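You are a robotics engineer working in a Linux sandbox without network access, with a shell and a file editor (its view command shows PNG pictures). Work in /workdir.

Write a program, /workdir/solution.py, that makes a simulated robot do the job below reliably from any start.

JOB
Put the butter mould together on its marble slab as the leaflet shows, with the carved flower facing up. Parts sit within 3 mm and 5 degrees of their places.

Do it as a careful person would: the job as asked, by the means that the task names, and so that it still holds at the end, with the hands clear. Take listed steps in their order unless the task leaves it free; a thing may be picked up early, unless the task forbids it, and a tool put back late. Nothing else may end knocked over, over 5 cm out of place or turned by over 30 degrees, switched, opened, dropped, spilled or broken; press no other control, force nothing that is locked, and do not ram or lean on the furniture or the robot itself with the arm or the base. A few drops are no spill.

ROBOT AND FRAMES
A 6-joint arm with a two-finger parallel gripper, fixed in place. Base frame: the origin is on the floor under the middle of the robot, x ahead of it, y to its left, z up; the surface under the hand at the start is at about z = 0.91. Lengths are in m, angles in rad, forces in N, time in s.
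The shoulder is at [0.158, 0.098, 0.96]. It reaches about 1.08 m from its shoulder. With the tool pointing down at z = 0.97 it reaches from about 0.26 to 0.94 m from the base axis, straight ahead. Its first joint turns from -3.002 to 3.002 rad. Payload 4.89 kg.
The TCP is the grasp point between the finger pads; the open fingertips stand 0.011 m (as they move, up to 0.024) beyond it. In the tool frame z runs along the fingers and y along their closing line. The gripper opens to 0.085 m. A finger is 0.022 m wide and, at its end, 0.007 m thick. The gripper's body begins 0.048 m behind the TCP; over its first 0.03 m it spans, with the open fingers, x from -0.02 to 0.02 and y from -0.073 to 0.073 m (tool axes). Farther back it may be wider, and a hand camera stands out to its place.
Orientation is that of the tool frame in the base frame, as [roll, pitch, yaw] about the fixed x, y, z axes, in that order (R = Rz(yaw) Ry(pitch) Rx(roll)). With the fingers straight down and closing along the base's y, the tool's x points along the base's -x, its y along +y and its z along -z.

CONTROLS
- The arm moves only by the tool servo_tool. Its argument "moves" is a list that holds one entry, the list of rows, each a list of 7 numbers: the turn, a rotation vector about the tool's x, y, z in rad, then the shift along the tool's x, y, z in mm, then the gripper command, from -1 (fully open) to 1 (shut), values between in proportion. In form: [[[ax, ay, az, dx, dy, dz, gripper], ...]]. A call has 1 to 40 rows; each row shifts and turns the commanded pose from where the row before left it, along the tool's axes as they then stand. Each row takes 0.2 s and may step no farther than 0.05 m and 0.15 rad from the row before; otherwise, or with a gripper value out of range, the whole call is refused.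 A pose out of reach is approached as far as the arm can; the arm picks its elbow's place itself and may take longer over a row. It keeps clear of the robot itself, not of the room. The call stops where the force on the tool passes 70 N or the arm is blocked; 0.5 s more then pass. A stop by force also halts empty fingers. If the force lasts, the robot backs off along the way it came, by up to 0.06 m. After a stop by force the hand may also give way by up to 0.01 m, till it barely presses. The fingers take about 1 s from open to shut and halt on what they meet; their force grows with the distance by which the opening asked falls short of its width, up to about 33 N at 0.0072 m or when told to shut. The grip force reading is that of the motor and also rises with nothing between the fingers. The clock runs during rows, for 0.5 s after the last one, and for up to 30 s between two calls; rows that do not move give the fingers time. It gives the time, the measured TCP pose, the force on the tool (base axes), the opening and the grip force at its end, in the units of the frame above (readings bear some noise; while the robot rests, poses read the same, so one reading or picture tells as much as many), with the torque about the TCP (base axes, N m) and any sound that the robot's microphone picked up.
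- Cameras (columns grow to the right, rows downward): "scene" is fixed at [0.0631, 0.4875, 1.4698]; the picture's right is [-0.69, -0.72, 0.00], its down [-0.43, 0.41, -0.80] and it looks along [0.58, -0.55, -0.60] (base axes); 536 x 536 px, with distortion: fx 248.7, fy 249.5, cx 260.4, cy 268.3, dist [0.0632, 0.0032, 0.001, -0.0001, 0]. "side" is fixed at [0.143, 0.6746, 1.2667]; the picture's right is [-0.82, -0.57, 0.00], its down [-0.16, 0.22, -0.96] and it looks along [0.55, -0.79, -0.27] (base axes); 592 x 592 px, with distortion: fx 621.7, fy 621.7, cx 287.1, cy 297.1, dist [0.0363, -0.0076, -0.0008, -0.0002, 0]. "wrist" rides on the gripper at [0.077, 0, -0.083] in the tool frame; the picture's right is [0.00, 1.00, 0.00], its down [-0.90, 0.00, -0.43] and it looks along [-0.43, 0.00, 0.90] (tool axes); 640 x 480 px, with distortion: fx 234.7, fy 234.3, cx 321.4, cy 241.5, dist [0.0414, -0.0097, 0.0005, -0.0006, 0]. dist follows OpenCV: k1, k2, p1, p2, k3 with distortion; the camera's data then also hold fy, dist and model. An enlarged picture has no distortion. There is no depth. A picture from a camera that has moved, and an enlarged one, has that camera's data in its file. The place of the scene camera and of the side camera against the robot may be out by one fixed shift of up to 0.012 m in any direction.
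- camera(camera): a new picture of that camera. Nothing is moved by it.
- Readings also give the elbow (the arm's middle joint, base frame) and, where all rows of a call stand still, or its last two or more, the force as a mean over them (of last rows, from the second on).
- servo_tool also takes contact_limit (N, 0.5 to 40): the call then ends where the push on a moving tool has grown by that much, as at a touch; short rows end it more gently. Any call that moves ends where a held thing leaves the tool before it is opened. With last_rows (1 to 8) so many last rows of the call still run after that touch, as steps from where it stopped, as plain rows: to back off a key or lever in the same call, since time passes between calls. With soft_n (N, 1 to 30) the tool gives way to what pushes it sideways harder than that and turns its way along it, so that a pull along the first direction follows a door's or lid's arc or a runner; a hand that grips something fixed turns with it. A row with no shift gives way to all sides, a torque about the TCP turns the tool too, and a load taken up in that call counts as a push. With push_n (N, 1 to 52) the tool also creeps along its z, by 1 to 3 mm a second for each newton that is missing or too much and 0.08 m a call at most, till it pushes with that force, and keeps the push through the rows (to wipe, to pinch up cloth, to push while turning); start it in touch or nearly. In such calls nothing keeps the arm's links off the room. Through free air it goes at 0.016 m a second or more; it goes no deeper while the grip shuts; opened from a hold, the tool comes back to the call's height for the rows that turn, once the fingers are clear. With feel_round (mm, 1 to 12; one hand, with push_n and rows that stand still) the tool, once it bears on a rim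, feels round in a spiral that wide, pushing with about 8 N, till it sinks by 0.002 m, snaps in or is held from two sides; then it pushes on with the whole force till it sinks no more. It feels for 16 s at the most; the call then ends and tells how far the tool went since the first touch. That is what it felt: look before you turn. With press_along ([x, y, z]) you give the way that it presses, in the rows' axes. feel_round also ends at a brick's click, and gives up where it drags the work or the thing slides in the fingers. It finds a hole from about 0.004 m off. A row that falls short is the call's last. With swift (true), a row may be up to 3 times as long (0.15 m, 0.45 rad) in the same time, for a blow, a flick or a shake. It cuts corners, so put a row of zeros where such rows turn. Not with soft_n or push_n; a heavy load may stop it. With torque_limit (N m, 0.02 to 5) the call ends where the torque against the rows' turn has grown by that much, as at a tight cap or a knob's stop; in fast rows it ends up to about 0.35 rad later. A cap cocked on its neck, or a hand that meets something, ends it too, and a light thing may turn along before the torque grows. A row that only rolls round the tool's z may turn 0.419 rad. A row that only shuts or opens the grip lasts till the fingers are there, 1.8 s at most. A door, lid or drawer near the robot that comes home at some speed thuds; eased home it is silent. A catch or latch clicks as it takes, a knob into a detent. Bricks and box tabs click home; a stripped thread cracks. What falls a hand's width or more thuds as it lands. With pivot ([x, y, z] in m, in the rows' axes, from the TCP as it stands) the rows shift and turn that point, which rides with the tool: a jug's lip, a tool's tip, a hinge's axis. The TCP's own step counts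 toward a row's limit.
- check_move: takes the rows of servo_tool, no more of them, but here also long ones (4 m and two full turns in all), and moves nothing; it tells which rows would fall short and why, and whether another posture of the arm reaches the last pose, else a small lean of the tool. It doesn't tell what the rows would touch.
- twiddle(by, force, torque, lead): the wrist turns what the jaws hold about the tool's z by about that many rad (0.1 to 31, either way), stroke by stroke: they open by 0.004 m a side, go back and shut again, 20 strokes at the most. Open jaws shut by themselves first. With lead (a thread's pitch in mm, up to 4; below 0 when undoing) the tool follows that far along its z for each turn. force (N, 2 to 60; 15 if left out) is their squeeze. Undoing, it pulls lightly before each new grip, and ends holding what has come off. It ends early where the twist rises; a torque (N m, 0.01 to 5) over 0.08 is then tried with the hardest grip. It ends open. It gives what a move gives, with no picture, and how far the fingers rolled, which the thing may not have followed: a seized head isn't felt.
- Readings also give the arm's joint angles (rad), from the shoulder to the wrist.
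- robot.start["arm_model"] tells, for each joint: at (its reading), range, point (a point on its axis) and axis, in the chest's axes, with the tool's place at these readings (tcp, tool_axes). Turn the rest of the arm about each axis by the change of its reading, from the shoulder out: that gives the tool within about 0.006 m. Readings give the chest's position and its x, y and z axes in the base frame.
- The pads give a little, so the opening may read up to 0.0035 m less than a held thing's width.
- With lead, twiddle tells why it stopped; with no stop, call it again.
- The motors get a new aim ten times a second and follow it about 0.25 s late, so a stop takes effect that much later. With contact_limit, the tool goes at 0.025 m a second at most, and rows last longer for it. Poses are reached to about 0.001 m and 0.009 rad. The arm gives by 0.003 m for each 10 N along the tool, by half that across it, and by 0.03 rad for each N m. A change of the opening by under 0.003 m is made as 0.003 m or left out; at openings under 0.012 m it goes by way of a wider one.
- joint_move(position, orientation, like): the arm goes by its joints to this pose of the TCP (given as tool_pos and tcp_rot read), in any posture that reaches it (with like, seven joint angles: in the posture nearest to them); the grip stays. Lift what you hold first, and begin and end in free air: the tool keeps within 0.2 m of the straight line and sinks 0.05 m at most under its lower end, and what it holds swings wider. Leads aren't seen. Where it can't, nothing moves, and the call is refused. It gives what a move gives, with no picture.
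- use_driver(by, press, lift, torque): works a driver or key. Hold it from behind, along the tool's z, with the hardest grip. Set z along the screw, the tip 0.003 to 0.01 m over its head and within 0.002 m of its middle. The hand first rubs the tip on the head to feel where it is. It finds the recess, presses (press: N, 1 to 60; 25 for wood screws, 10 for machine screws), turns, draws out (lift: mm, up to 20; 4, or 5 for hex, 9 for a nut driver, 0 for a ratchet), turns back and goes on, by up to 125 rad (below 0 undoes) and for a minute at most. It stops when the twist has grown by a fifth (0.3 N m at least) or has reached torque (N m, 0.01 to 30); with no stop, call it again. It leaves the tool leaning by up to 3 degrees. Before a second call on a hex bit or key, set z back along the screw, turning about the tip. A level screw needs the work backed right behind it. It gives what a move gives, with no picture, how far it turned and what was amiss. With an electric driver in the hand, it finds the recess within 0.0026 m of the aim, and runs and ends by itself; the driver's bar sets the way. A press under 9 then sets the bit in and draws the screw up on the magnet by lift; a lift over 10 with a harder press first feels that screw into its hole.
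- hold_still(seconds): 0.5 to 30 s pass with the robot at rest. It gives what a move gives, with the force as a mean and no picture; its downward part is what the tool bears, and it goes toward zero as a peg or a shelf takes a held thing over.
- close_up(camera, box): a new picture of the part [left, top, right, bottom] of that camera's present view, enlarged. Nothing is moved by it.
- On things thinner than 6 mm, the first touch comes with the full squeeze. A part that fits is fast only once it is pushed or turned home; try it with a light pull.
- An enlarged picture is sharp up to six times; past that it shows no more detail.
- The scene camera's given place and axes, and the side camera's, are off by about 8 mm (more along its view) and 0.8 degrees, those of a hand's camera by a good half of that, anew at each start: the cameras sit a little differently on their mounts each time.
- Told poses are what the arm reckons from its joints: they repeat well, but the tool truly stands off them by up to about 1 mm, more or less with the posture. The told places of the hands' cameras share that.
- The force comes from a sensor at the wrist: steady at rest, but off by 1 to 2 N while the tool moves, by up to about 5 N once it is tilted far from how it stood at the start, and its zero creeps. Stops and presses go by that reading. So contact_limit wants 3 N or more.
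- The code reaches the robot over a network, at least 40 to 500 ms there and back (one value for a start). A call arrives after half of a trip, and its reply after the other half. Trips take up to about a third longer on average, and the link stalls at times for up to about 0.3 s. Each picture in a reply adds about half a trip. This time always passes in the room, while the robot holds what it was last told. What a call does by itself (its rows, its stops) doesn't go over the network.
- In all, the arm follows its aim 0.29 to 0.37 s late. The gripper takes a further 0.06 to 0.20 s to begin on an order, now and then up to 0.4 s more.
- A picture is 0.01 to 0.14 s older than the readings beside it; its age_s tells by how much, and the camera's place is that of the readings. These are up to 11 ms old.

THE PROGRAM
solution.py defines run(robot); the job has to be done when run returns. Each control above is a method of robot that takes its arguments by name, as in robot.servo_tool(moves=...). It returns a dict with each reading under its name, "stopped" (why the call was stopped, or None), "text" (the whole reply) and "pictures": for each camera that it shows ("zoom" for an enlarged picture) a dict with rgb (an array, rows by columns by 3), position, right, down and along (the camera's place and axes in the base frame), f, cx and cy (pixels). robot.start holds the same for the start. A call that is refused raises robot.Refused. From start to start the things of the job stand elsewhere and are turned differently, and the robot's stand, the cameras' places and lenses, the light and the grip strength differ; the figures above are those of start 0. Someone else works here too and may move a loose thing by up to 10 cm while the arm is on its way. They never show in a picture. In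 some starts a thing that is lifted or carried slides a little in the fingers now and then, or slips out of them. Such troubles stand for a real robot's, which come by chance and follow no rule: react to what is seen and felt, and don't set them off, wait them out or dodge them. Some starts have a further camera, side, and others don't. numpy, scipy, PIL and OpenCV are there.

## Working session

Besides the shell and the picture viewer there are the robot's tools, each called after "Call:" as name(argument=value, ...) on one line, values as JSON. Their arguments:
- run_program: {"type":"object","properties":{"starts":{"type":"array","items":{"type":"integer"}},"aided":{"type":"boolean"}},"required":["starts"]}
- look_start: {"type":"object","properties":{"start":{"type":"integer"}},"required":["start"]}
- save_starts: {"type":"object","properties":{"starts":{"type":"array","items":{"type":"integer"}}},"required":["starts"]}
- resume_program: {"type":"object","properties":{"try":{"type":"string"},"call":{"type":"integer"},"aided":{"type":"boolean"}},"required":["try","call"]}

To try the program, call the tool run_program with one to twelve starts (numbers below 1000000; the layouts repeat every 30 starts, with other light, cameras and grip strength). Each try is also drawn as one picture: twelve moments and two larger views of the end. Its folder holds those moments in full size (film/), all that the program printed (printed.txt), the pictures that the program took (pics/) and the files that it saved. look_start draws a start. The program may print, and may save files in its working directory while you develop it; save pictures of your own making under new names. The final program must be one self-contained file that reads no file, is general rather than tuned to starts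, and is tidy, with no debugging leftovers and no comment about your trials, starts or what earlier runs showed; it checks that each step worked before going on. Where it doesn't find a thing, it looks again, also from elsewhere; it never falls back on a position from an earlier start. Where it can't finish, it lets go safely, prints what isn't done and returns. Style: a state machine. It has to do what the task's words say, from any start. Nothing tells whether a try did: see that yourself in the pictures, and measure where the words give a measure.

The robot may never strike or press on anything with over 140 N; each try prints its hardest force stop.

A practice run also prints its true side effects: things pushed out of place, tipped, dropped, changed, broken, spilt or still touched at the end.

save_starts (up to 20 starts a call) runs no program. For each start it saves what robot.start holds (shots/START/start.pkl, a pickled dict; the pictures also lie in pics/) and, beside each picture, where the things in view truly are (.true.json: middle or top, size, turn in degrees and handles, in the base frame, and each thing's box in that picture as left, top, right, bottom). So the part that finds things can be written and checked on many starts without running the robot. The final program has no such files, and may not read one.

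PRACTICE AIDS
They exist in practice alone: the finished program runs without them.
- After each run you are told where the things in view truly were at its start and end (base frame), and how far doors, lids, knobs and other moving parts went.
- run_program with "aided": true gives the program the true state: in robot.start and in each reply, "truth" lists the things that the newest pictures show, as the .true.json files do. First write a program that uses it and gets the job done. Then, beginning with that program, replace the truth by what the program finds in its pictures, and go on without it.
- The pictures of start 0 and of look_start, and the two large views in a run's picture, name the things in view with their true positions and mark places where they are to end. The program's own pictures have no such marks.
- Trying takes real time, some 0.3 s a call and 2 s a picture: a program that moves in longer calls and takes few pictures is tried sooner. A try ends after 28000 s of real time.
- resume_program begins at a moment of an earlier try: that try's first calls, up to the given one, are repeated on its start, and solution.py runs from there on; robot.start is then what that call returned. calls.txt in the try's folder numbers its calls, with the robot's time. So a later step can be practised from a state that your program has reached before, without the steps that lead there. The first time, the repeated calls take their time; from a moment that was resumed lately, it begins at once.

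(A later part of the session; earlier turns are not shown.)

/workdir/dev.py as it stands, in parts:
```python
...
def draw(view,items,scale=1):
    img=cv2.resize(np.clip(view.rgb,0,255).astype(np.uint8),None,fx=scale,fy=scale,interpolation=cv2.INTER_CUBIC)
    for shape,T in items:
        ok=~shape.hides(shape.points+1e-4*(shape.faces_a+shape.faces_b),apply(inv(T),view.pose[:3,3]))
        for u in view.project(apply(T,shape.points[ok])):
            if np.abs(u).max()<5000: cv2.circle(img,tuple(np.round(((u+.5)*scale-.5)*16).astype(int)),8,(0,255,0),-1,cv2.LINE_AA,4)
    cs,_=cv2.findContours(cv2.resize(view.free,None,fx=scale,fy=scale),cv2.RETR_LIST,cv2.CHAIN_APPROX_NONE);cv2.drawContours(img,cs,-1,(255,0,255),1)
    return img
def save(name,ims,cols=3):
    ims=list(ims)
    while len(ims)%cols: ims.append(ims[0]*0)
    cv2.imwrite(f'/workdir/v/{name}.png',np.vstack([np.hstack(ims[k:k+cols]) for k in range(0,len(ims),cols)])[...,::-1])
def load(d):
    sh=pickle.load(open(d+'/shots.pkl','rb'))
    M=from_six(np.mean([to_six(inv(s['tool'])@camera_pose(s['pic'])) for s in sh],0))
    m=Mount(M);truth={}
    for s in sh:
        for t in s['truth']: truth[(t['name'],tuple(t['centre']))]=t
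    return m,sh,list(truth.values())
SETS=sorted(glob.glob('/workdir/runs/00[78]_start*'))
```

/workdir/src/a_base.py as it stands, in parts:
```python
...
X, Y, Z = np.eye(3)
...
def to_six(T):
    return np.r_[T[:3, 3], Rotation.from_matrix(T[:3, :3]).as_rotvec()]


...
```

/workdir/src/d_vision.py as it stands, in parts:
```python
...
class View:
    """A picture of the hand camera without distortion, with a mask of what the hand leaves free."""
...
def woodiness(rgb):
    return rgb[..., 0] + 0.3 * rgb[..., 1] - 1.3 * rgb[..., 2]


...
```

```bash
cd /workdir && cat src/c_arm.py src/d_vision.py
```

```text
# ---------------------------------------------------------------- the arm

class Trouble(Exception):
    """A step did not work out; the state machine decides how to go on."""


class Kinematics:
    """The arm's joints, from the model that the robot gives."""

    MARGINS = np.array([0.1, 0.1, 0.3, 0.15, 0.1, 0.1])

    def __init__(self, start):
        model = start["arm_model"]
        self.used = norm(model["axis"], axis=1) > 0.5
        self.axes, self.points, self.zero, self.limits = (
            np.array(model[key])[self.used] for key in ("axis", "point", "at", "range"))
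        self.chest = pose(start["chest position"], np.transpose(start["chest axes"]))
        self.tool = pose(model["tcp"], Rotation.from_matrix(np.transpose(model["tool_axes"])).as_matrix())

    def forward(self, joints):
        """The tool's pose, and each joint's axis and a point on it."""
        T, axes, points = self.chest, [], []
        for axis, point, angle in zip(self.axes, self.points, joints - self.zero):
            axes.append(T[:3, :3] @ axis)
            points.append(apply(T, point))
            T = T @ shift(point) @ turn(axis * angle) @ shift(-point)
        return T @ self.tool, np.array(axes), np.array(points)

    def solve(self, goal, joints):
        """Joint angles for a tool pose, well inside their ranges, or None."""
        joints = joints.copy()
        for _ in range(40):
            T, axes, points = self.forward(joints)
            error = np.r_[goal[:3, 3] - T[:3, 3], to_six(goal @ inv(T))[3:]]
            if norm(error) < 2e-4:
                joints[-1] = (joints[-1] + np.pi) % (2 * np.pi) - np.pi
                room = np.minimum(joints - self.limits[:, 0], self.limits[:, 1] - joints)
                return joints if (room > self.MARGINS).all() and np.sin(joints[4]) > 0.35 else None
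            J = np.c_[np.cross(axes, T[:3, 3] - points), axes].T
            step = np.linalg.solve(J.T @ J + 1e-4 * np.eye(6), J.T @ error)
            joints += step / max(1, np.abs(step[:-1]).max() / 0.3)
        return None


class Arm:
    """Moves the tool along lists of poses and keeps the newest readings."""

    def __init__(self, robot):
        self.robot = robot
        self.kinematics = Kinematics(robot.start)
        self.note(robot.start)
        self.aim = self.pose
        self.opening = self.width

    def note(self, reply):
        self.reply = reply
        self.pose = pose(reply["tool_pos"], Rotation.from_euler("xyz", reply["tcp_rot"]).as_matrix())
        self.joints = np.array(reply["joint angles"])[self.kinematics.used]
        self.width = reply["width"]
        self.force = np.array(reply.get("mean force", reply["wrist_force"]))

    def follow(self, poses, **options):
        """Runs one row for each pose; tells whether all of them ran."""
        grip = float(np.clip(1 - 2 * self.opening / 0.085, -1, 1))
        for first in range(0, len(poses), 40):
            rows = []
            for T in poses[first:first + 40]:
                six = to_six(inv(self.aim) @ T)
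                rows.append([*six[3:].tolist(), *(six[:3] / MM).tolist(), grip])
                self.aim = T
            self.note(self.robot.servo_tool(moves=[rows], **options))
            if self.reply["stopped"] or "out of reach" in self.reply["text"]:
                self.aim = self.pose
                return False
        return True

    @staticmethod
    def line(start, goal, step):
        distance, angle = apart(start, goal)
        count = int(max(distance / step, angle / 0.12)) + 1
        return [blend(start, goal, (k + 1) / count) for k in range(count)]

    def slide(self, goal, step=0.02, **options):
        return self.follow(self.line(self.aim, goal, step) + [goal], **options)

    def sweep(self, start, start_joints, goal, goal_joints, step):
        """Poses along a straight line, turned the way that the joints' ranges allow."""
        distance = norm(goal[:3, 3] - start[:3, 3])
        count = int(1.3 * max(distance / step, np.abs(goal_joints - start_joints).sum() / 0.2)) + 2
        shares = np.linspace(0, 1, count + 1)
        shares = 0.5 * shares + 0.25 * (1 - np.cos(np.pi * shares))
        turned = [self.kinematics.forward(start_joints + s * (goal_joints - start_joints))[0] for s in shares]
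        first, last = inv(turned[0]) @ start, inv(turned[-1]) @ goal
        return [pose((1 - s) * start[:3, 3] + s * goal[:3, 3], (T @ blend(first, last, s))[:3, :3])
                for s, T in zip(shares[1:], turned[1:])]

    def swing(self, goal, step=0.04):
        joints = self.kinematics.solve(goal, self.joints)
        if joints is None:
            return False
        poses, last = [], self.aim
        for T in self.sweep(self.aim, self.joints, goal, joints, step):
            poses += self.line(last, T, 0.045)
            last = T
        return self.follow(poses + [goal])

    def set_fingers(self, opening, rows=3):
        self.opening = opening
        self.follow([self.aim] * rows)


# ---------------------------------------------------------------- pictures and pose fitting

def camera_pose(picture):
    axes = np.transpose([picture["right"], picture["down"], picture["along"]])
    return pose(picture["position"], Rotation.from_matrix(axes).as_matrix())


class Mount:
    """Where the hand camera sits on the tool: as told, and how far it truly is off that."""

    def __init__(self, told):
        self.told, self.error = told, np.eye(4)


class View:
    """A picture of the hand camera without distortion, with a mask of what the hand leaves free."""

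    def __init__(self, picture, mount, width):
        self.mount, self.told = mount, camera_pose(picture)
        self.focal = np.array([picture["f"], picture.get("fy", picture["f"])])
        self.centre = np.array([picture["cx"], picture["cy"]])
        rgb = np.asarray(picture["rgb"], np.float32)
        valid = np.ones(rgb.shape[:2], np.float32)
        if "dist" in picture:
            K = np.vstack([np.c_[np.diag(self.focal), self.centre], Z])
            rgb, valid = (cv2.undistort(image, K, np.array(picture["dist"], float)) for image in (rgb, valid))
        self.rgb = cv2.GaussianBlur(rgb, (0, 0), 0.7)
        self.free = cv2.erode(((valid > 0.99) & ~self.hand_mask(width)).astype(np.uint8), np.ones((5, 5), np.uint8))

    @property
    def pose(self):
        return self.told @ self.mount.error

    @property
    def tool(self):
        return self.told @ inv(self.mount.told)

    def hand_mask(self, width):
        hand, to_camera = gripper(round(width / MM)), inv(self.mount.told @ self.mount.error)
        mask = np.zeros(self.rgb.shape[:2], np.uint8)
        for low, high in zip(hand.low, hand.high):
            if high[2] > -0.08:
                corners = np.array(list(itertools.product(*zip(low, high))))
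                cv2.fillConvexPoly(mask, cv2.convexHull(self.pixels(apply(to_camera, corners)).astype(np.int32)), 1)
        return mask > 0

    def pixels(self, points):
        """Pixels of points in the camera's frame."""
        return points[..., :2] / np.maximum(points[..., 2:], 0.005) * self.focal + self.centre

    def project(self, points):
        return self.pixels(apply(inv(self.pose), points))

    @staticmethod
    def sample(image, pixels):
        pixels = np.atleast_3d(pixels).astype(np.float32) if pixels.ndim == 3 else pixels[None].astype(np.float32)
        return cv2.remap(image, pixels[..., 0], pixels[..., 1], cv2.INTER_LINEAR)


def woodiness(rgb):
    return rgb[..., 0] + 0.3 * rgb[..., 1] - 1.3 * rgb[..., 2]


def whiteness(rgb):
    return rgb.min(-1)


class Edges:
    """Where a shape's edges show in a picture, looked for near where a pose puts them."""

    def __init__(self, view, shape, T, reach, others=(), rough=False):
        self.view, self.count = view, 0
        to_camera, eye = inv(view.pose) @ T, apply(inv(T), view.pose[:3, 3])
        outward = shape.faces_a + shape.faces_b
        rays = eye - shape.points
        outline = (rays * shape.faces_a).sum(1) * (rays * shape.faces_b).sum(1) < 0
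        if shape is SLAB:
            outline |= shape.points[:, 2] > -1e-6
        seen = ~shape.hides(shape.points + 1e-4 * outward, eye) & (outline | (not rough))
        for other, place in others:
            between = inv(place) @ T
            seen[seen] = ~other.hides(apply(between, (shape.points + 3e-4 * outward)[seen]), apply(between, eye))
        pixels = view.pixels(apply(to_camera, shape.points))
        along = view.pixels(apply(to_camera, shape.points + 1e-4 * shape.tangents)) - pixels
        length = norm(along, axis=1) + 1e-12
        along /= length[:, None]
        normals = np.c_[-along[:, 1], along[:, 0]]
        out = view.pixels(apply(to_camera, shape.points + 1e-4 * outward)) - pixels
        normals *= np.where((out * normals).sum(1) < 0, -1, 1)[:, None]
        self.scale = view.focal[0] / norm(eye - shape.middle)
        reach = max(2.0, reach * self.scale)
        for side in (-2, 2):
            seen &= view.sample(view.free, pixels + side * normals)[0] > 0
        self.points, self.outline = shape.points[seen], outline[seen]
        self.normals, pixels, along = normals[seen], pixels[seen], along[seen]
        self.dense = np.minimum(length[seen] * 2 * MM / 1e-4 / 3, 1)
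        self.count = len(self.points)
        if not self.count:
            return
        steps = np.arange(-np.ceil(reach) - 1, np.ceil(reach) + 1.1, 0.5)
        across = pixels[:, None] + self.normals[:, None] * steps[None, :, None]
        colours = np.mean([view.sample(view.rgb, across + k * along[:, None]) for k in (-1.5, 0, 1.5)], 0)
        tone = whiteness(colours) if shape is SLAB else woodiness(colours)
        falling = tone[:, :-2] - tone[:, 2:]
        slope = falling if rough else norm(colours[:, 2:] - colours[:, :-2], axis=2)
        slope = slope * (view.sample(view.free, across)[:, 1:-1] > 0)
        steps, rows = steps[2:-2], np.arange(self.count)
        peaks = np.where((slope[:, 1:-1] >= slope[:, :-2]) & (slope[:, 1:-1] >= slope[:, 2:]), slope[:, 1:-1], 0)
        best = np.argmax(peaks * np.exp(-0.5 * (steps / reach) ** 2), 1)
        before, at, after = (slope[rows, best + k] for k in range(3))
        self.offsets = steps[best] + 0.25 * (before - after) / np.minimum(before - 2 * at + after, -1e-6)
        self.strength = peaks[rows, best]
        self.offsets[self.strength <= 0] = 0
        self.falling = falling[rows, best + 1]
        self.found = pixels + self.normals * self.offsets[:, None]
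        self.weights = self.dense * np.clip((self.strength - 3) / 15, 0, 1) * np.where(self.outline, 1, 0.3)

    def misses(self, T):
        """Pixel distances between the edges found and those of a pose."""
        return ((self.view.project(apply(T, self.points)) - self.found) * self.normals).sum(1)


def descend(groups, misses, size, spread, softness):
    """Robust least squares for a few numbers with a normal prior around zero."""
    weights = np.concatenate([g.weights for g in groups])
    x = np.zeros(size)
    for _ in range(6):
        r = misses(x)
        J = np.transpose([(misses(x + 1e-6 * e) - r) / 1e-6 for e in np.eye(size)])
        w = weights / (1 + (r / softness) ** 2) / (4 * softness) ** 2
        x -= np.linalg.solve(J.T @ (J * w[:, None]) + np.diag(spread[0] ** -2.0),
                             J.T @ (w * r) + (x + spread[1]) / spread[0] ** 2)
    return x


def fit(shape, guess, views, spread, reach=6 * MM, others=(), frame=None):
    """The pose near a guess that best explains the pictures, and the share of its outline that shows there.

    spread: how far the guess may be off, as shift and turn in a frame (by default the base's axes).
    """
    frame = shift(apply(guess, shape.middle)) if frame is None else frame
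    six = np.zeros(6)

    def moved(x):
        return frame @ from_six(x) @ inv(frame) @ guess

    reaches = [reach]
    while reaches[-1] > 1.5 * MM:
        reaches.append(0.6 * reaches[-1])
    for reach in reaches + [1 * MM]:
        groups = [Edges(view, shape, moved(six), reach, others, rough=reach > 1.5 * MM) for view in views]
        groups = [g for g in groups if g.count]
        if not groups:
            return guess, 0.0
        softness = np.concatenate([np.full(g.count, max(0.5, reach * g.scale / 4)) for g in groups])
        six += descend(groups, lambda x: np.concatenate([g.misses(moved(six + x)) for g in groups]), 6,
                       (np.array(spread), six), softness)
    T = moved(six)
    hits = [g.dense * g.outline * (g.falling > 3) * (np.abs(g.misses(T)) < max(1.2, 0.7 * MM * g.scale))
            for g in groups]
    return T, sum(map(np.sum, hits)) / (sum((g.dense * g.outline).sum() for g in groups) + 10)


def calibrate(mount, slab, views):
    """Finds the camera's error and the slab's pose from pictures of the slab from several sides."""
    loose = [0.02] * 3 + [0.05] * 3
    seen = [inv(view.pose) @ fit(SLAB, slab, [view], loose, 14 * MM)[0] for view in views]
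    lever = np.repeat([1, 0.1], 3) / MM

    def misfit(x):
        return np.concatenate([lever * to_six(inv(slab @ from_six(x[6:])) @ view.told @ from_six(x[:6]) @ T)
                               for view, T in zip(views, seen)] + [x[:6] * np.repeat([20, 10], 3)])

    result = least_squares(misfit, np.r_[to_six(mount.error), np.zeros(6)], loss="soft_l1", f_scale=0.3, x_scale=MM)
    mount.error = from_six(result.x[:6])
    return slab @ from_six(result.x[6:]), np.abs(result.fun).max() * MM
```

```bash
cd /workdir && cat src/x_survey.py dev.py mont.py tools_list.py
```

```text
import pickle
np.set_printoptions(precision=4,suppress=True,linewidth=200)
def run(robot):
    a=Arm(robot); shots=[]
    def snap(name,box=None):
        o=robot.close_up(camera='wrist',box=box) if box else robot.camera(camera='wrist')
        shots.append(dict(name=name,pic=o['pictures']['zoom' if box else 'wrist'],tool=a.pose,width=a.width,truth=o.get('truth')))
    a.opening=0.085
    up=max(0,1.2-a.pose[2,3])
    ok=a.slide(shift(up*Z)@a.aim,0.04)
    if not ok: print(a.reply['text'])
    for x,y,yaw in((.5,-.28,0),(.5,0,0),(.5,.28,0),(.74,.2,-90),(.78,-.02,0),(.72,-.2,90)):
        g=shift([x,y,1.22])@turn(yaw*DEG*Z)@DOWN
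        ok=a.swing(g); assert ok
        snap('survey')
    truth={}
    for s in shots:
        for t in s['truth']: truth[(t['name'],tuple(t['centre']))]=t
    slab=[t for t in truth.values() if t['name']=='marble slab'][0]
    c=np.array(slab['centre'][:2]+[0.938])
    for yaw,pitch in((0,0),(100,15),(-100,15),(0,25)):
        R=turn(yaw*DEG*Z)@DOWN@turn(pitch*DEG*Y)
        g=shift(c)@R@shift(-(np.array([0.077,0,-0.083])+0.27*np.array([-.43,0,.903])))
        ok=a.swing(g); assert ok
        snap('slab',[160,120,480,360])
    pickle.dump(shots,open('shots.pkl','wb'))
import pickle,glob,time,sys
for _f in('a_base','b_shapes','c_arm','d_vision','e_find'):
    try: _src=open(f'/workdir/src/{_f}.py').read()
    except FileNotFoundError: continue
    exec(compile(_src,_f,'exec'))
np.set_printoptions(precision=2,suppress=True,linewidth=200)
def draw(view,items,scale=1):
    img=cv2.resize(np.clip(view.rgb,0,255).astype(np.uint8),None,fx=scale,fy=scale,interpolation=cv2.INTER_CUBIC)
    for shape,T in items:
        ok=~shape.hides(shape.points+1e-4*(shape.faces_a+shape.faces_b),apply(inv(T),view.pose[:3,3]))
        for u in view.project(apply(T,shape.points[ok])):
            if np.abs(u).max()<5000: cv2.circle(img,tuple(np.round(((u+.5)*scale-.5)*16).astype(int)),8,(0,255,0),-1,cv2.LINE_AA,4)
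    cs,_=cv2.findContours(cv2.resize(view.free,None,fx=scale,fy=scale),cv2.RETR_LIST,cv2.CHAIN_APPROX_NONE);cv2.drawContours(img,cs,-1,(255,0,255),1)
    return img
def save(name,ims,cols=3):
    ims=list(ims)
    while len(ims)%cols: ims.append(ims[0]*0)
    cv2.imwrite(f'/workdir/v/{name}.png',np.vstack([np.hstack(ims[k:k+cols]) for k in range(0,len(ims),cols)])[...,::-1])
def load(d):
    sh=pickle.load(open(d+'/shots.pkl','rb'))
    M=from_six(np.mean([to_six(inv(s['tool'])@camera_pose(s['pic'])) for s in sh],0))
    m=Mount(M);truth={}
    for s in sh:
        for t in s['truth']: truth[(t['name'],tuple(t['centre']))]=t
    return m,sh,list(truth.values())
SETS=sorted(glob.glob('/workdir/runs/00[78]_start*'))
import sys
from PIL import Image, ImageDraw
def mont(files,out,cols,size=None,labels=None,crop=None):
    ims=[Image.open(f).convert('RGB') for f in files]
    if crop: ims=[i.crop(crop) for i in ims]
    if size: ims=[i.resize((size,int(i.height*size/i.width)),Image.LANCZOS) for i in ims]
    w=max(i.width for i in ims);h=max(i.height for i in ims)
    rows=(len(ims)+cols-1)//cols
    M=Image.new('RGB',(w*cols,h*rows))
    d=ImageDraw.Draw(M)
    for k,i in enumerate(ims):
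        M.paste(i,((k%cols)*w,(k//cols)*h))
        d.text(((k%cols)*w+3,(k//cols)*h+3),str(labels[k] if labels else k),fill=(255,255,0))
    M.save(out)
if __name__=='__main__':
    mont(sys.argv[4:],sys.argv[1],int(sys.argv[2]),int(sys.argv[3]) or None,[f.split('/')[-1] for f in sys.argv[4:]])
import json,glob,pickle,sys
for s in range(40):
    d=pickle.load(open(f'shots/{s}/start.pkl','rb'))
    th={}
    for f in glob.glob(f'shots/{s}/pics/*.true.json'):
        for t in json.load(open(f))['things']:
            th[(t['name'],tuple(t['centre']))]=t
    print('---',s,d['tool_pos'],d['tcp_rot'],list(d['pictures']), d['chest position'], d['arm_model']['point'][1])
    for k,t in sorted(th.items()):
        if any(w in t['name'] for w in ('mould','slab','block','presser')):
            print('   ',t['name'],t['centre'],t['size'],t['yaw'],t['tilt'],t['foot_top_z'])
    print('    other:',sorted(set(t['name'] for t in th.values() if not any(w in t['name'] for w in ('mould','slab','block','presser')))))
```

```bash
cd /workdir && ls runs runs/008_start0 v | head -80 && python3 tools_list.py | head -120
```

```text
runs:
003_start0
004_start0
005_start0
006_start0
007_start2
007_start3
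008_start0
008_start11
008_start12
008_start14
008_start15
008_start20
008_start22
008_start24
008_start25
008_start31
008_start4
008_start8
009_start0

runs/008_start0:
X.pkl
calls.txt
film
film.png
pics
printed.txt
shots.pkl
solution.py

v:
a.png
f0.png
f1.png
f10.png
f11.png
f12.png
f2.png
f3.png
f4.png
f5.png
f6.png
f7.png
f8.png
f9.png
side0.png
side12.png
side24.png
wrist0.png
wrist12.png
wrist24.png
--- 0 [0.5064, -0.2567, 1.1965] [-3.14, -0.002, -3.14] ['scene', 'wrist', 'side'] [-0.0, -0.0001, 0.9601] [0.1575, 0.0977, 0.0]
    butter presser [0.686, 0.301, 0.962] [0.097, 0.049, 0.084] -87.0 0 [0.92, 1.004]
    carved flower block [0.604, 0.298, 0.929] [0.098, 0.05, 0.018] -87.0 0 [0.92, 0.938]
    long mould wall [0.78, 0.134, 0.943] [0.136, 0.017, 0.066] -104.0 0 [0.91, 0.976]
    long mould wall [0.91, -0.039, 0.953] [0.136, 0.017, 0.066] -179.0 0 [0.92, 0.986]
    marble slab [0.599, -0.151, 0.928] [0.19, 0.13, 0.036] -32.0 0 [0.91, 0.946]
    mould collar [0.629, 0.083, 0.928] [0.162, 0.102, 0.016] -33.0 0 [0.92, 0.936]
    short mould wall [0.905, 0.0, 0.953] [0.01, 0.061, 0.066] -90.0 0 [0.92, 0.986]
    short mould wall [0.905, 0.06, 0.953] [0.01, 0.061, 0.066] -90.0 0 [0.92, 0.986]
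    other: ['bread bin lid', 'dog treat']
--- 1 [0.5413, 0.0804, 1.2102] [3.142, 0.0, -3.141] ['scene', 'wrist', 'side'] [-0.0, -0.0001, 0.9599] [0.0756, 0.1371, 0.0]
    butter presser [0.738, 0.278, 0.962] [0.097, 0.049, 0.084] -86.0 0 [0.92, 1.004]
    carved flower block [0.656, 0.271, 0.929] [0.098, 0.05, 0.018] -86.0 0 [0.92, 0.938]
    long mould wall [0.747, 0.098, 0.953] [0.136, 0.017, 0.066] 76.0 0 [0.92, 0.986]
    long mould wall [0.771, -0.118, 0.943] [0.136, 0.017, 0.066] 107.0 0 [0.91, 0.976]
    marble slab [0.612, -0.194, 0.928] [0.19, 0.13, 0.036] -8.0 0 [0.91, 0.946]
    mould collar [0.64, 0.043, 0.925] [0.162, 0.102, 0.016] 88.0 5 [0.91, 0.941]
    short mould wall [0.905, -0.05, 0.953] [0.01, 0.061, 0.066] -90.0 0 [0.92, 0.986]
    short mould wall [0.905, 0.01, 0.953] [0.01, 0.061, 0.066] -90.0 0 [0.92, 0.986]
    other: ['butter print board']
--- 2 [0.1947, 0.1249, 0.8678] [-3.1, -0.377, -3.133] ['scene', 'wrist', 'side'] [-0.0, 0.0001, 0.96] [0.0588, 0.138, 0.0]
    butter presser [0.61, 0.28, 0.962] [0.097, 0.049, 0.084] -80.0 0 [0.92, 1.004]
    carved flower block [0.53, 0.265, 0.929] [0.098, 0.05, 0.018] -80.0 0 [0.92, 0.938]
    long mould wall [0.603, -0.109, 0.943] [0.136, 0.017, 0.066] 17.0 0 [0.91, 0.976]
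    long mould wall [0.793, -0.101, 0.953] [0.136, 0.017, 0.066] -176.0 0 [0.92, 0.986]
    marble slab [0.53, -0.27, 0.928] [0.19, 0.13, 0.036] -84.0 0 [0.91, 0.946]
    mould collar [0.497, 0.063, 0.925] [0.162, 0.102, 0.016] -21.0 4 [0.91, 0.94]
    short mould wall [0.795, 0.005, 0.953] [0.01, 0.061, 0.066] -89.0 0 [0.92, 0.986]
    short mould wall [0.797, -0.055, 0.953] [0.01, 0.061, 0.066] -89.0 0 [0.92, 0.986]
    other: ['butter print board']
--- 3 [0.4854, 0.2885, 1.2299] [3.142, 0.0, 3.141] ['scene', 'wrist', 'side'] [0.0002, -0.0, 0.96] [0.015, 0.1304, 0.0]
    butter presser [0.532, 0.191, 0.962] [0.097, 0.049, 0.084] -90.0 0 [0.92, 1.004]
    carved flower block [0.45, 0.19, 0.929] [0.098, 0.05, 0.018] -90.0 0 [0.92, 0.938]
    long mould wall [0.612, -0.28, 0.924] [0.136, 0.017, 0.066] 148.0 99 [0.91, 0.938]
    long mould wall [0.641, -0.128, 0.951] [0.136, 0.017, 0.066] 15.0 7 [0.91, 0.992]
    marble slab [0.451, -0.185, 0.928] [0.19, 0.13, 0.036] 11.0 0 [0.91, 0.946]
    mould collar [0.459, 0.02, 0.928] [0.162, 0.102, 0.016] 143.0 0 [0.92, 0.936]
    short mould wall [0.733, -0.085, 0.953] [0.01, 0.061, 0.066] -94.0 0 [0.92, 0.986]
    short mould wall [0.737, -0.025, 0.953] [0.01, 0.061, 0.066] -94.0 0 [0.92, 0.986]
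    other: ['butter print board']
--- 4 [0.548, -0.3435, 1.2112] [-3.14, -0.002, 3.14] ['scene', 'wrist', 'side'] [0.0001, 0.0001, 0.9598] [0.1627, 0.0922, 0.0]
    butter presser [0.618, 0.298, 0.962] [0.097, 0.049, 0.084] -94.0 0 [0.92, 1.004]
    carved flower block [0.536, 0.304, 0.929] [0.098, 0.05, 0.018] -94.0 0 [0.92, 0.938]
    long mould wall [0.673, 0.086, 0.924] [0.136, 0.017, 0.066] 108.0 84 [0.91, 0.939]
    long mould wall [0.76, -0.116, 0.953] [0.136, 0.017, 0.066] -91.0 0 [0.92, 0.986]
    marble slab [0.58, -0.104, 0.928] [0.19, 0.13, 0.036] 97.0 0 [0.91, 0.946]
    mould collar [0.431, 0.14, 0.924] [0.162, 0.102, 0.016] -29.0 4 [0.91, 0.938]
    short mould wall [0.799, -0.006, 0.953] [0.01, 0.061, 0.066] -91.0 0 [0.92, 0.986]
    short mould wall [0.8, 0.054, 0.953] [0.01, 0.061, 0.066] -91.0 0 [0.92, 0.986]
    other: ['bread bin', 'bread bin lid', 'dog treat', 'yellow cone']
--- 5 [0.3815, 0.1187, 1.068] [-3.141, 0.0, 3.138] ['scene', 'wrist', 'side'] [0.0001, 0.0001, 0.96] [0.0666, 0.1378, 0.0]
    butter presser [0.621, 0.262, 0.962] [0.097, 0.049, 0.084] -90.0 0 [0.92, 1.004]
    carved flower block [0.539, 0.262, 0.929] [0.098, 0.05, 0.018] -90.0 0 [0.92, 0.938]
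    long mould wall [0.663, -0.07, 0.943] [0.136, 0.017, 0.066] 112.0 0 [0.91, 0.976]
    long mould wall [0.748, -0.221, 0.953] [0.136, 0.017, 0.066] -24.0 0 [0.92, 0.986]
    marble slab [0.498, -0.116, 0.928] [0.19, 0.13, 0.036] 162.0 0 [0.91, 0.946]
    mould collar [0.535, 0.089, 0.928] [0.162, 0.102, 0.016] -17.0 0 [0.92, 0.936]
    short mould wall [0.805, -0.05, 0.953] [0.01, 0.061, 0.066] -90.0 0 [0.92, 0.986]
    short mould wall [0.805, 0.01, 0.953] [0.01, 0.061, 0.066] -90.0 0 [0.92, 0.986]
    other: ['butter print board']
--- 6 [0.4234, 0.2134, 1.2587] [3.141, 0.0, -3.142] ['scene', 'wrist', 'side'] [0.0001, -0.0002, 0.96] [0.0316, 0.1351, 0.0]
    butter presser [0.622, 0.227, 0.962] [0.097, 0.049, 0.084] -76.0 0 [0.92, 1.004]
    carved flower block [0.542, 0.207, 0.929] [0.098, 0.05, 0.018] -76.0 0 [0.92, 0.938]
    long mould wall [0.619, -0.197, 0.943] [0.136, 0.017, 0.066] -2.0 0 [0.91, 0.976]
    long mould wall [0.765, -0.168, 0.943] [0.136, 0.017, 0.066] -101.0 0 [0.91, 0.976]
    marble slab [0.593, -0.377, 0.928] [0.19, 0.13, 0.036] 23.0 0 [0.91, 0.946]
    mould collar [0.61, 0.026, 0.928] [0.162, 0.102, 0.016] 11.0 0 [0.92, 0.936]
    short mould wall [0.905, -0.1, 0.953] [0.01, 0.061, 0.066] -90.0 0 [0.92, 0.986]
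    short mould wall [0.905, -0.04, 0.953] [0.01, 0.061, 0.066] -90.0 0 [0.92, 0.986]
    other: ['butter print board']
--- 7 [0.4728, 0.059, 1.217] [3.141, 0.0, -3.141] ['scene', 'wrist', 'side'] [-0.0, -0.0002, 0.96] [0.0855, 0.1356, 0.0]
    butter presser [0.73, 0.3, 0.962] [0.097, 0.049, 0.084] -107.0 0 [0.92, 1.004]
    carved flower block [0.651, 0.325, 0.929] [0.098, 0.05, 0.018] -107.0 0 [0.92, 0.938]
    long mould wall [0.744, -0.038, 0.943] [0.136, 0.017, 0.066] 29.0 0 [0.91, 0.976]
    long mould wall [0.943, -0.11, 0.953] [0.136, 0.017, 0.066] 90.0 0 [0.92, 0.986]
    marble slab [0.559, -0.244, 0.928] [0.19, 0.13, 0.036] 129.0 0 [0.91, 0.946]
    mould collar [0.584, 0.151, 0.928] [0.162, 0.102, 0.016] -20.0 0 [0.92, 0.936]
    short mould wall [0.905, 0.0, 0.953] [0.01, 0.061, 0.066] -90.0 0 [0.92, 0.986]
    short mould wall [0.905, 0.06, 0.953] [0.01, 0.061, 0.066] -90.0 0 [0.92, 0.986]
    other: ['butter print board']
--- 8 [0.1943, 0.1251, 0.8673] [-3.098, -0.377, -3.135] ['scene', 'wrist', 'side'] [-0.0001, 0.0001, 0.9601] [0.0587, 0.138, 0.0]
    butter presser [0.525, 0.28, 0.962] [0.097, 0.049, 0.084] -75.0 0 [0.92, 1.004]
    carved flower block [0.445, 0.259, 0.929] [0.098, 0.05, 0.018] -75.0 0 [0.92, 0.938]
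    long mould wall [0.725, 0.052, 0.952] [0.136, 0.017, 0.066] 178.0 8 [0.91, 0.994]
    long mould wall [0.778, -0.163, 0.953] [0.136, 0.017, 0.066] -97.0 0 [0.92, 0.986]
    marble slab [0.498, -0.18, 0.928] [0.19, 0.13, 0.036] -145.0 0 [0.91, 0.946]
    mould collar [0.459, 0.128, 0.928] [0.162, 0.102, 0.016] -176.0 0 [0.92, 0.936]
    short mould wall [0.798, -0.044, 0.953] [0.01, 0.061, 0.066] -94.0 0 [0.92, 0.986]
    short mould wall [0.802, 0.015, 0.953] [0.01, 0.061, 0.066] -94.0 0 [0.92, 0.986]
    other: ['butter print board']
--- 9 [0.5056, 0.1377, 1.2241] [3.141, -0.003, -3.142] ['scene', 'wrist', 'side'] [-0.0, -0.0, 0.9602] [0.0589, 0.138, 0.0]
    butter presser [0.593, 0.308, 0.962] [0.097, 0.049, 0.084] -84.0 0 [0.92, 1.004]
    carved flower block [0.511, 0.3, 0.929] [0.098, 0.05, 0.018] -84.0 0 [0.92, 0.938]
    long mould wall [0.746, -0.123, 0.943] [0.136, 0.017, 0.066] 122.0 0 [0.91, 0.976]
    long mould wall [0.868, -0.11, 0.953] [0.136, 0.017, 0.066] -90.0 0 [0.92, 0.986]
    marble slab [0.553, -0.082, 0.928] [0.19, 0.13, 0.036] 103.0 0 [0.91, 0.946]
    mould collar [0.516, 0.156, 0.928] [0.162, 0.102, 0.016] 171.0 0 [0.92, 0.936]
    short mould wall [0.905, 0.0, 0.953] [0.01, 0.061, 0.066] -90.0 0 [0.92, 0.986]
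    short mould wall [0.905, 0.06, 0.953] [0.01, 0.061, 0.066] -90.0 0 [0.92, 0.986]
    other: ['butter print board']
--- 10 [0.5075, 0.0991, 1.1674] [3.14, 0.0, -3.142] ['scene', 'wrist', 'side'] [-0.0001, -0.0, 0.96] [0.071, 0.1376, 0.0]
    butter presser [0.593, 0.297, 0.962] [0.097, 0.049, 0.084] -87.0 0 [0.92, 1.004]
    carved flower block [0.511, 0.293, 0.929] [0.098, 0.05, 0.018] -87.0 0 [0.92, 0.938]
    long mould wall [0.668, -0.037, 0.943] [0.136, 0.017, 0.066] 137.0 0 [0.91, 0.976]
    long mould wall [0.822, -0.124, 0.953] [0.136, 0.017, 0.066] 90.0 0 [0.92, 0.986]
    marble slab [0.503, -0.24, 0.928] [0.19, 0.13, 0.036] 12.0 0 [0.91, 0.946]
    mould collar [0.43, 0.073, 0.924] [0.162, 0.102, 0.016] 163.0 4 [0.91, 0.938]
    short mould wall [0.855, 0.0, 0.953] [0.01, 0.061, 0.066] -90.0 0 [0.92, 0.986]
    short mould wall [0.855, 0.06, 0.953] [0.01, 0.061, 0.066] -90.0 0 [0.92, 0.986]
    other: ['butter print board', 'spice jar']
--- 11 [0.4358, -0.2586, 1.2349] [-3.142, 0.001, -3.14] ['scene', 'wrist', 'side'] [0.0, -0.0, 0.9599] [0.1682, 0.0856, 0.0]
    butter presser [0.614, 0.288, 0.962] [0.097, 0.049, 0.084] -68.0 0 [0.92, 1.004]
    carved flower block [0.538, 0.258, 0.929] [0.098, 0.05, 0.018] -68.0 0 [0.92, 0.938]
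    long mould wall [0.769, -0.195, 0.92] [0.136, 0.017, 0.066] -47.0 97 [0.908, 0.933]
    long mould wall [0.775, 0.008, 0.943] [0.136, 0.017, 0.066] 97.0 0 [0.91, 0.976]
    marble slab [0.613, -0.306, 0.928] [0.19, 0.13, 0.036] 124.0 0 [0.91, 0.946]
    mould collar [0.591, 0.15, 0.928] [0.162, 0.102, 0.016] 22.0 0 [0.92, 0.936]
    short mould wall [0.905, -0.05, 0.953] [0.01, 0.061, 0.066] -90.0 0 [0.92, 0.986]
    short mould wall [0.905, 0.01, 0.953] [0.01, 0.061, 0.066] -90.0 0 [0.92, 0.986]
    other: []Traceback (most recent call last):
  File "/workdir/tools_list.py", line 11, in <module>
    print('   ',t['name'],t['centre'],t['size'],t['yaw'],t['tilt'],t['foot_top_z'])
    ~~~~~^^^^^^^^^^^^^^^^^^^^^^^^^^^^^^^^^^^^^^^^^^^^^^^^^^^^^^^^^^^^^^^^^^^^^^^^^^
BrokenPipeError: [Errno 32] Broken pipe
```

View /workdir/start0/pics/000_scene.png

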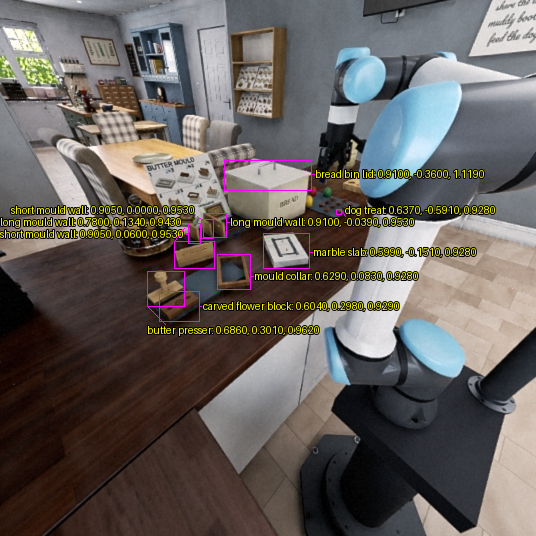

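```bash
cd /workdir && cat > t5.py <<'EOF'
exec(open('dev.py').read())
for name in sys.argv[1:]:
    d=[s for s in SETS if s.endswith('start'+name)][0]
    m,sh,truth=load(d); m.error=pickle.load(open(d+'/X.pkl','rb'))
    vs=[View(s['pic'],m,s['width']) for s in sh if s['name']=='survey']
    save('s'+name,[draw(v,[]) for v in vs],3)
EOF
python3 t5.py 3 12
```

```text
(no output)
```

View /workdir/v/s3.png

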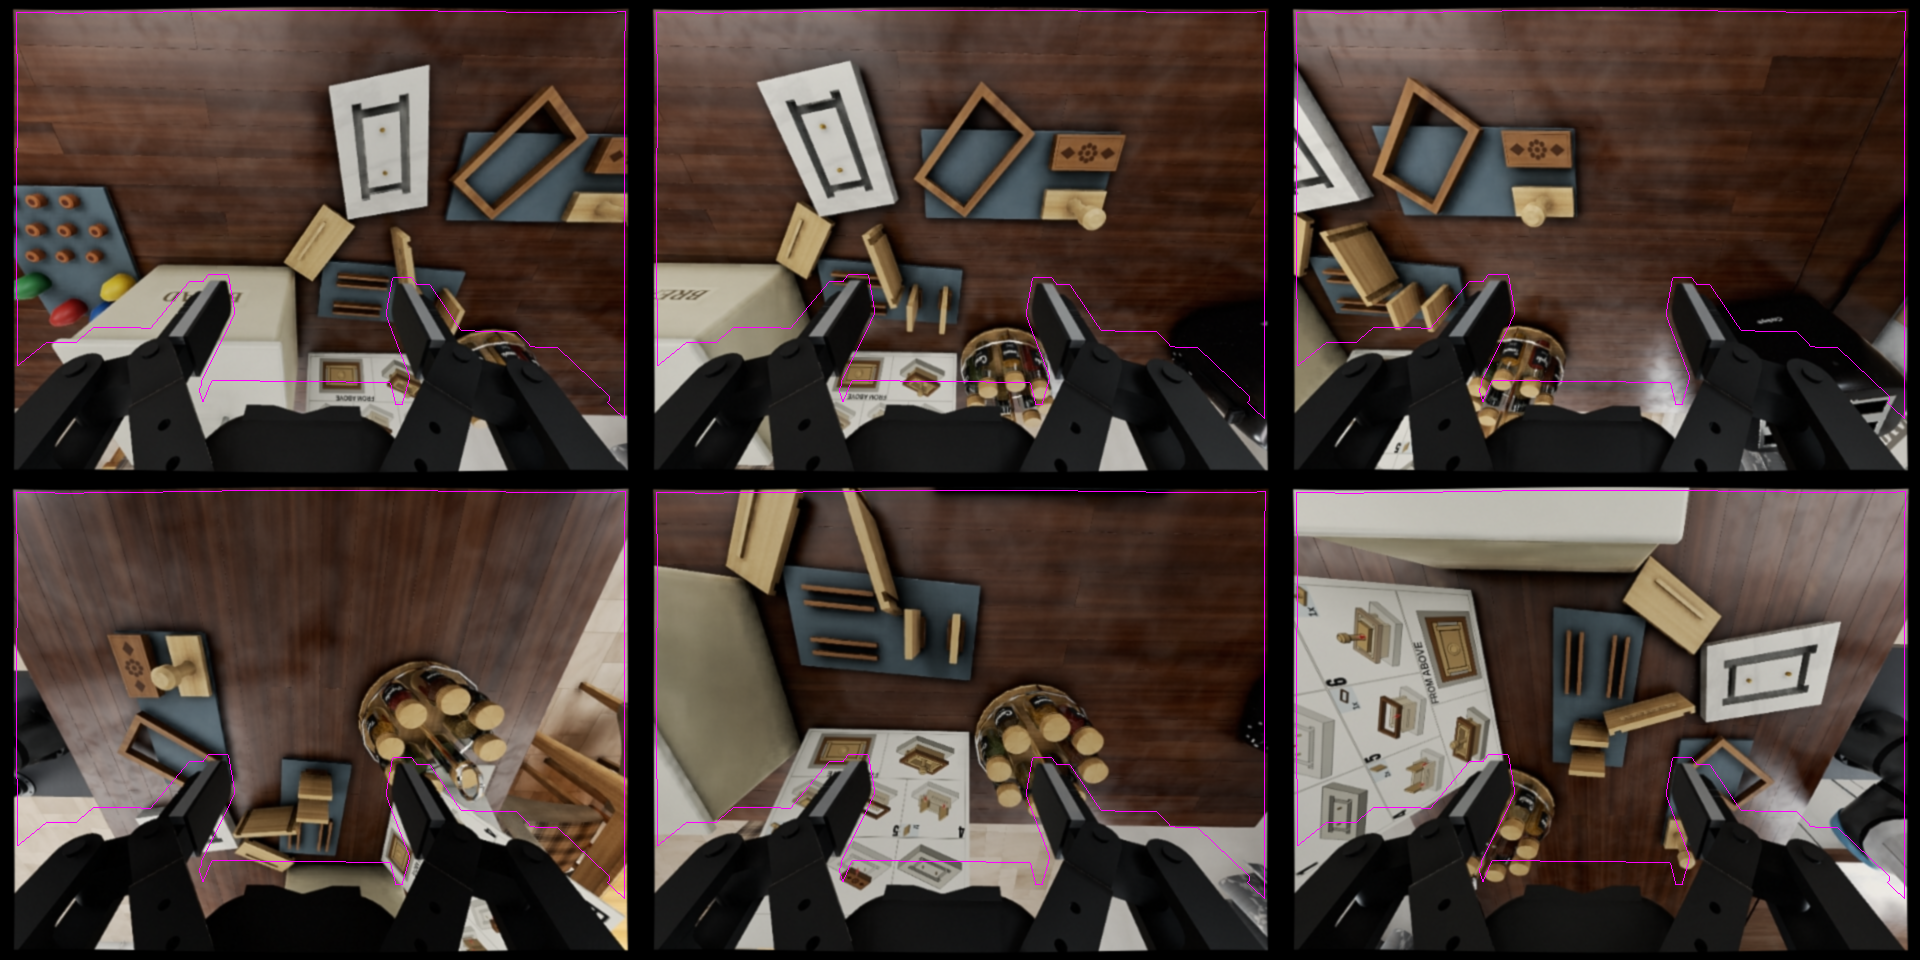

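View /workdir/v/s12.png

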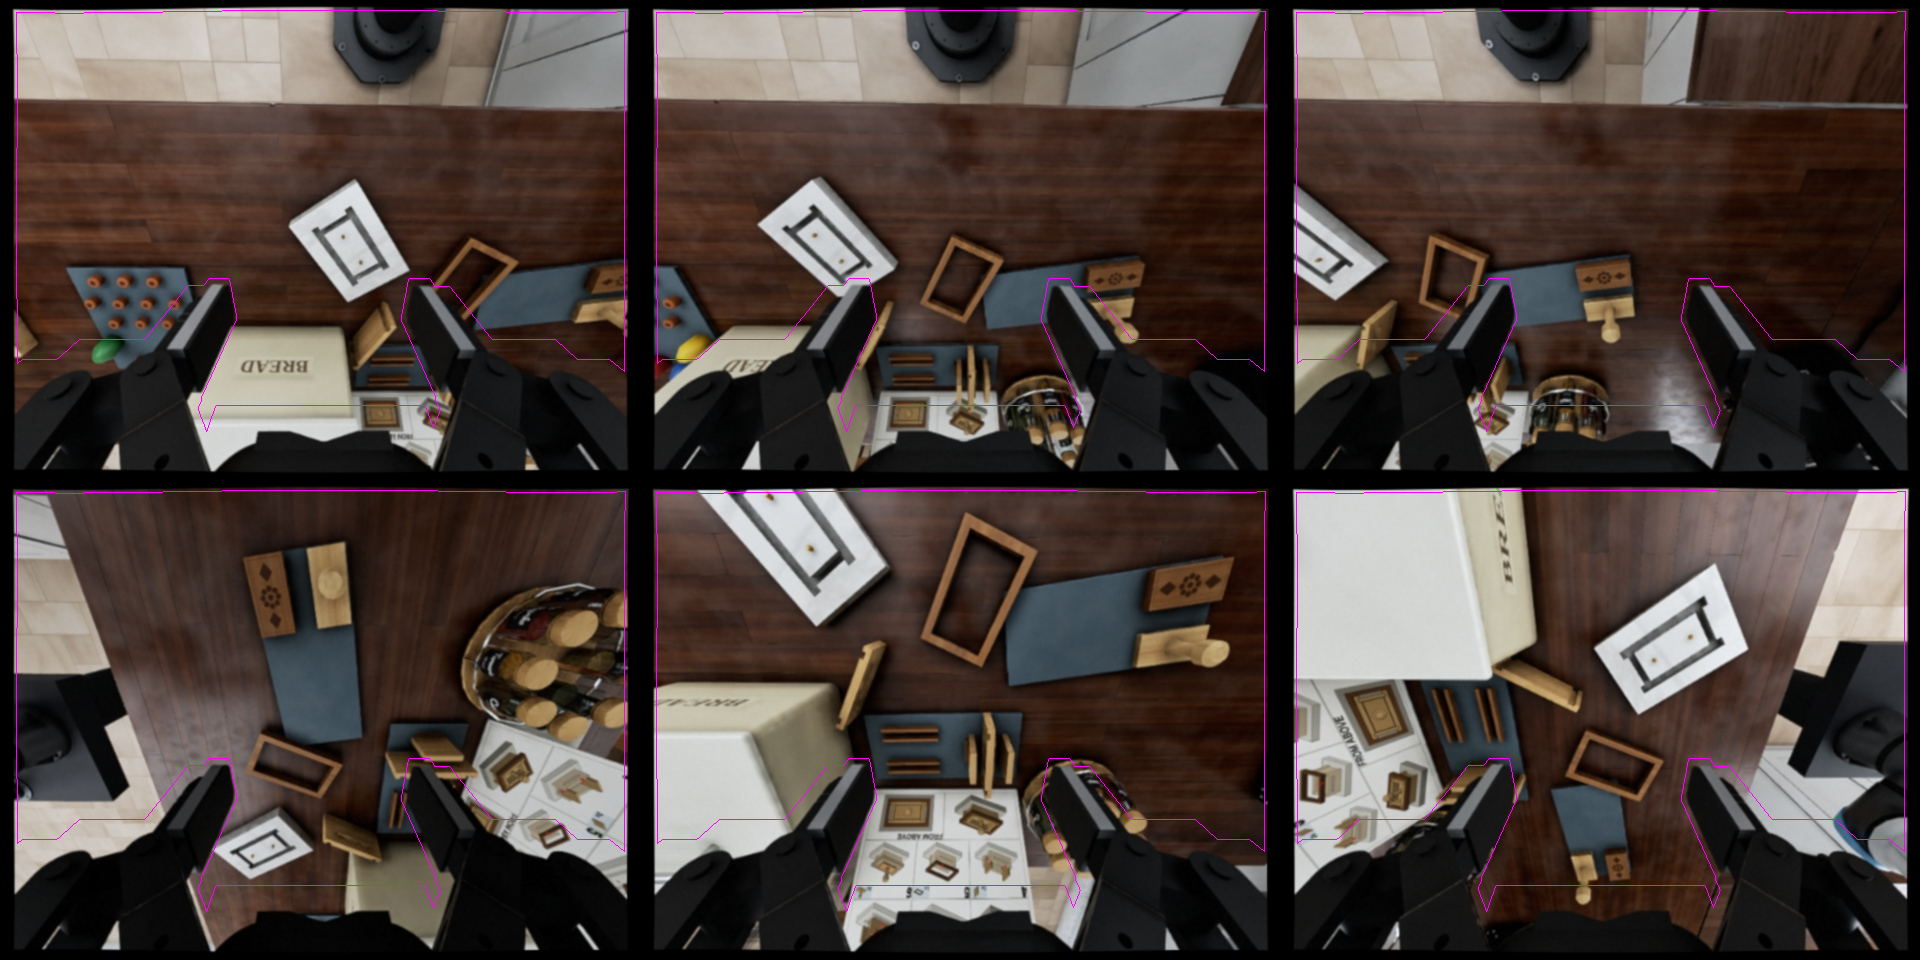

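```bash
cd /workdir && cat > t5.py <<'EOF'
exec(open('dev.py').read())
ims=[];ims2=[]
for d in SETS[:12]:
    m,sh,truth=load(d); m.error=pickle.load(open(d+'/X.pkl','rb'))
    v=[View(s['pic'],m,s['width']) for s in sh if s['name']=='survey'][3]
    ims.append(cv2.resize(np.clip(v.rgb,0,255).astype(np.uint8),(480,360)))
    w=woodiness(v.rgb)
    ims2.append(cv2.resize(cv2.applyColorMap(np.clip(w*2+30,0,255).astype(np.uint8),cv2.COLORMAP_TURBO)[...,::-1],(480,360)))
    print(d,v.focal,v.mount.told[:3,3],np.degrees(to_six(v.mount.told)[3:]))
save('a',ims,4);save('b',ims2,4)
EOF
python3 t5.py
```

```text
/workdir/runs/007_start2 [234.7 234.3] [ 0.08 -0.   -0.08] [-19.95 -19.97  88.4 ]
/workdir/runs/007_start3 [234.7 234.3] [ 0.08 -0.   -0.08] [-20.02 -19.89  88.38]
/workdir/runs/008_start0 [234.7 234.3] [ 0.08 -0.   -0.08] [-19.94 -20.    88.4 ]
/workdir/runs/008_start11 [234.7 234.3] [ 0.08  0.   -0.08] [-19.98 -19.96  88.28]
/workdir/runs/008_start12 [234.7 234.3] [ 0.08  0.   -0.08] [-20.05 -20.02  88.31]
/workdir/runs/008_start14 [234.7 234.3] [ 0.08  0.   -0.08] [-20.03 -19.91  88.35]
/workdir/runs/008_start15 [234.7 234.3] [ 0.08 -0.   -0.08] [-19.97 -19.99  88.36]
/workdir/runs/008_start20 [234.7 234.3] [ 0.08 -0.   -0.08] [-19.97 -19.97  88.45]
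/workdir/runs/008_start22 [234.7 234.3] [ 0.08 -0.   -0.08] [-19.95 -19.99  88.46]
/workdir/runs/008_start24 [234.7 234.3] [ 0.08  0.   -0.08] [-19.99 -20.01  88.45]
/workdir/runs/008_start25 [234.7 234.3] [ 0.08  0.   -0.08] [-19.93 -19.99  88.36]
/workdir/runs/008_start31 [234.7 234.3] [ 0.08  0.   -0.08] [-19.98 -19.96  88.35]
```

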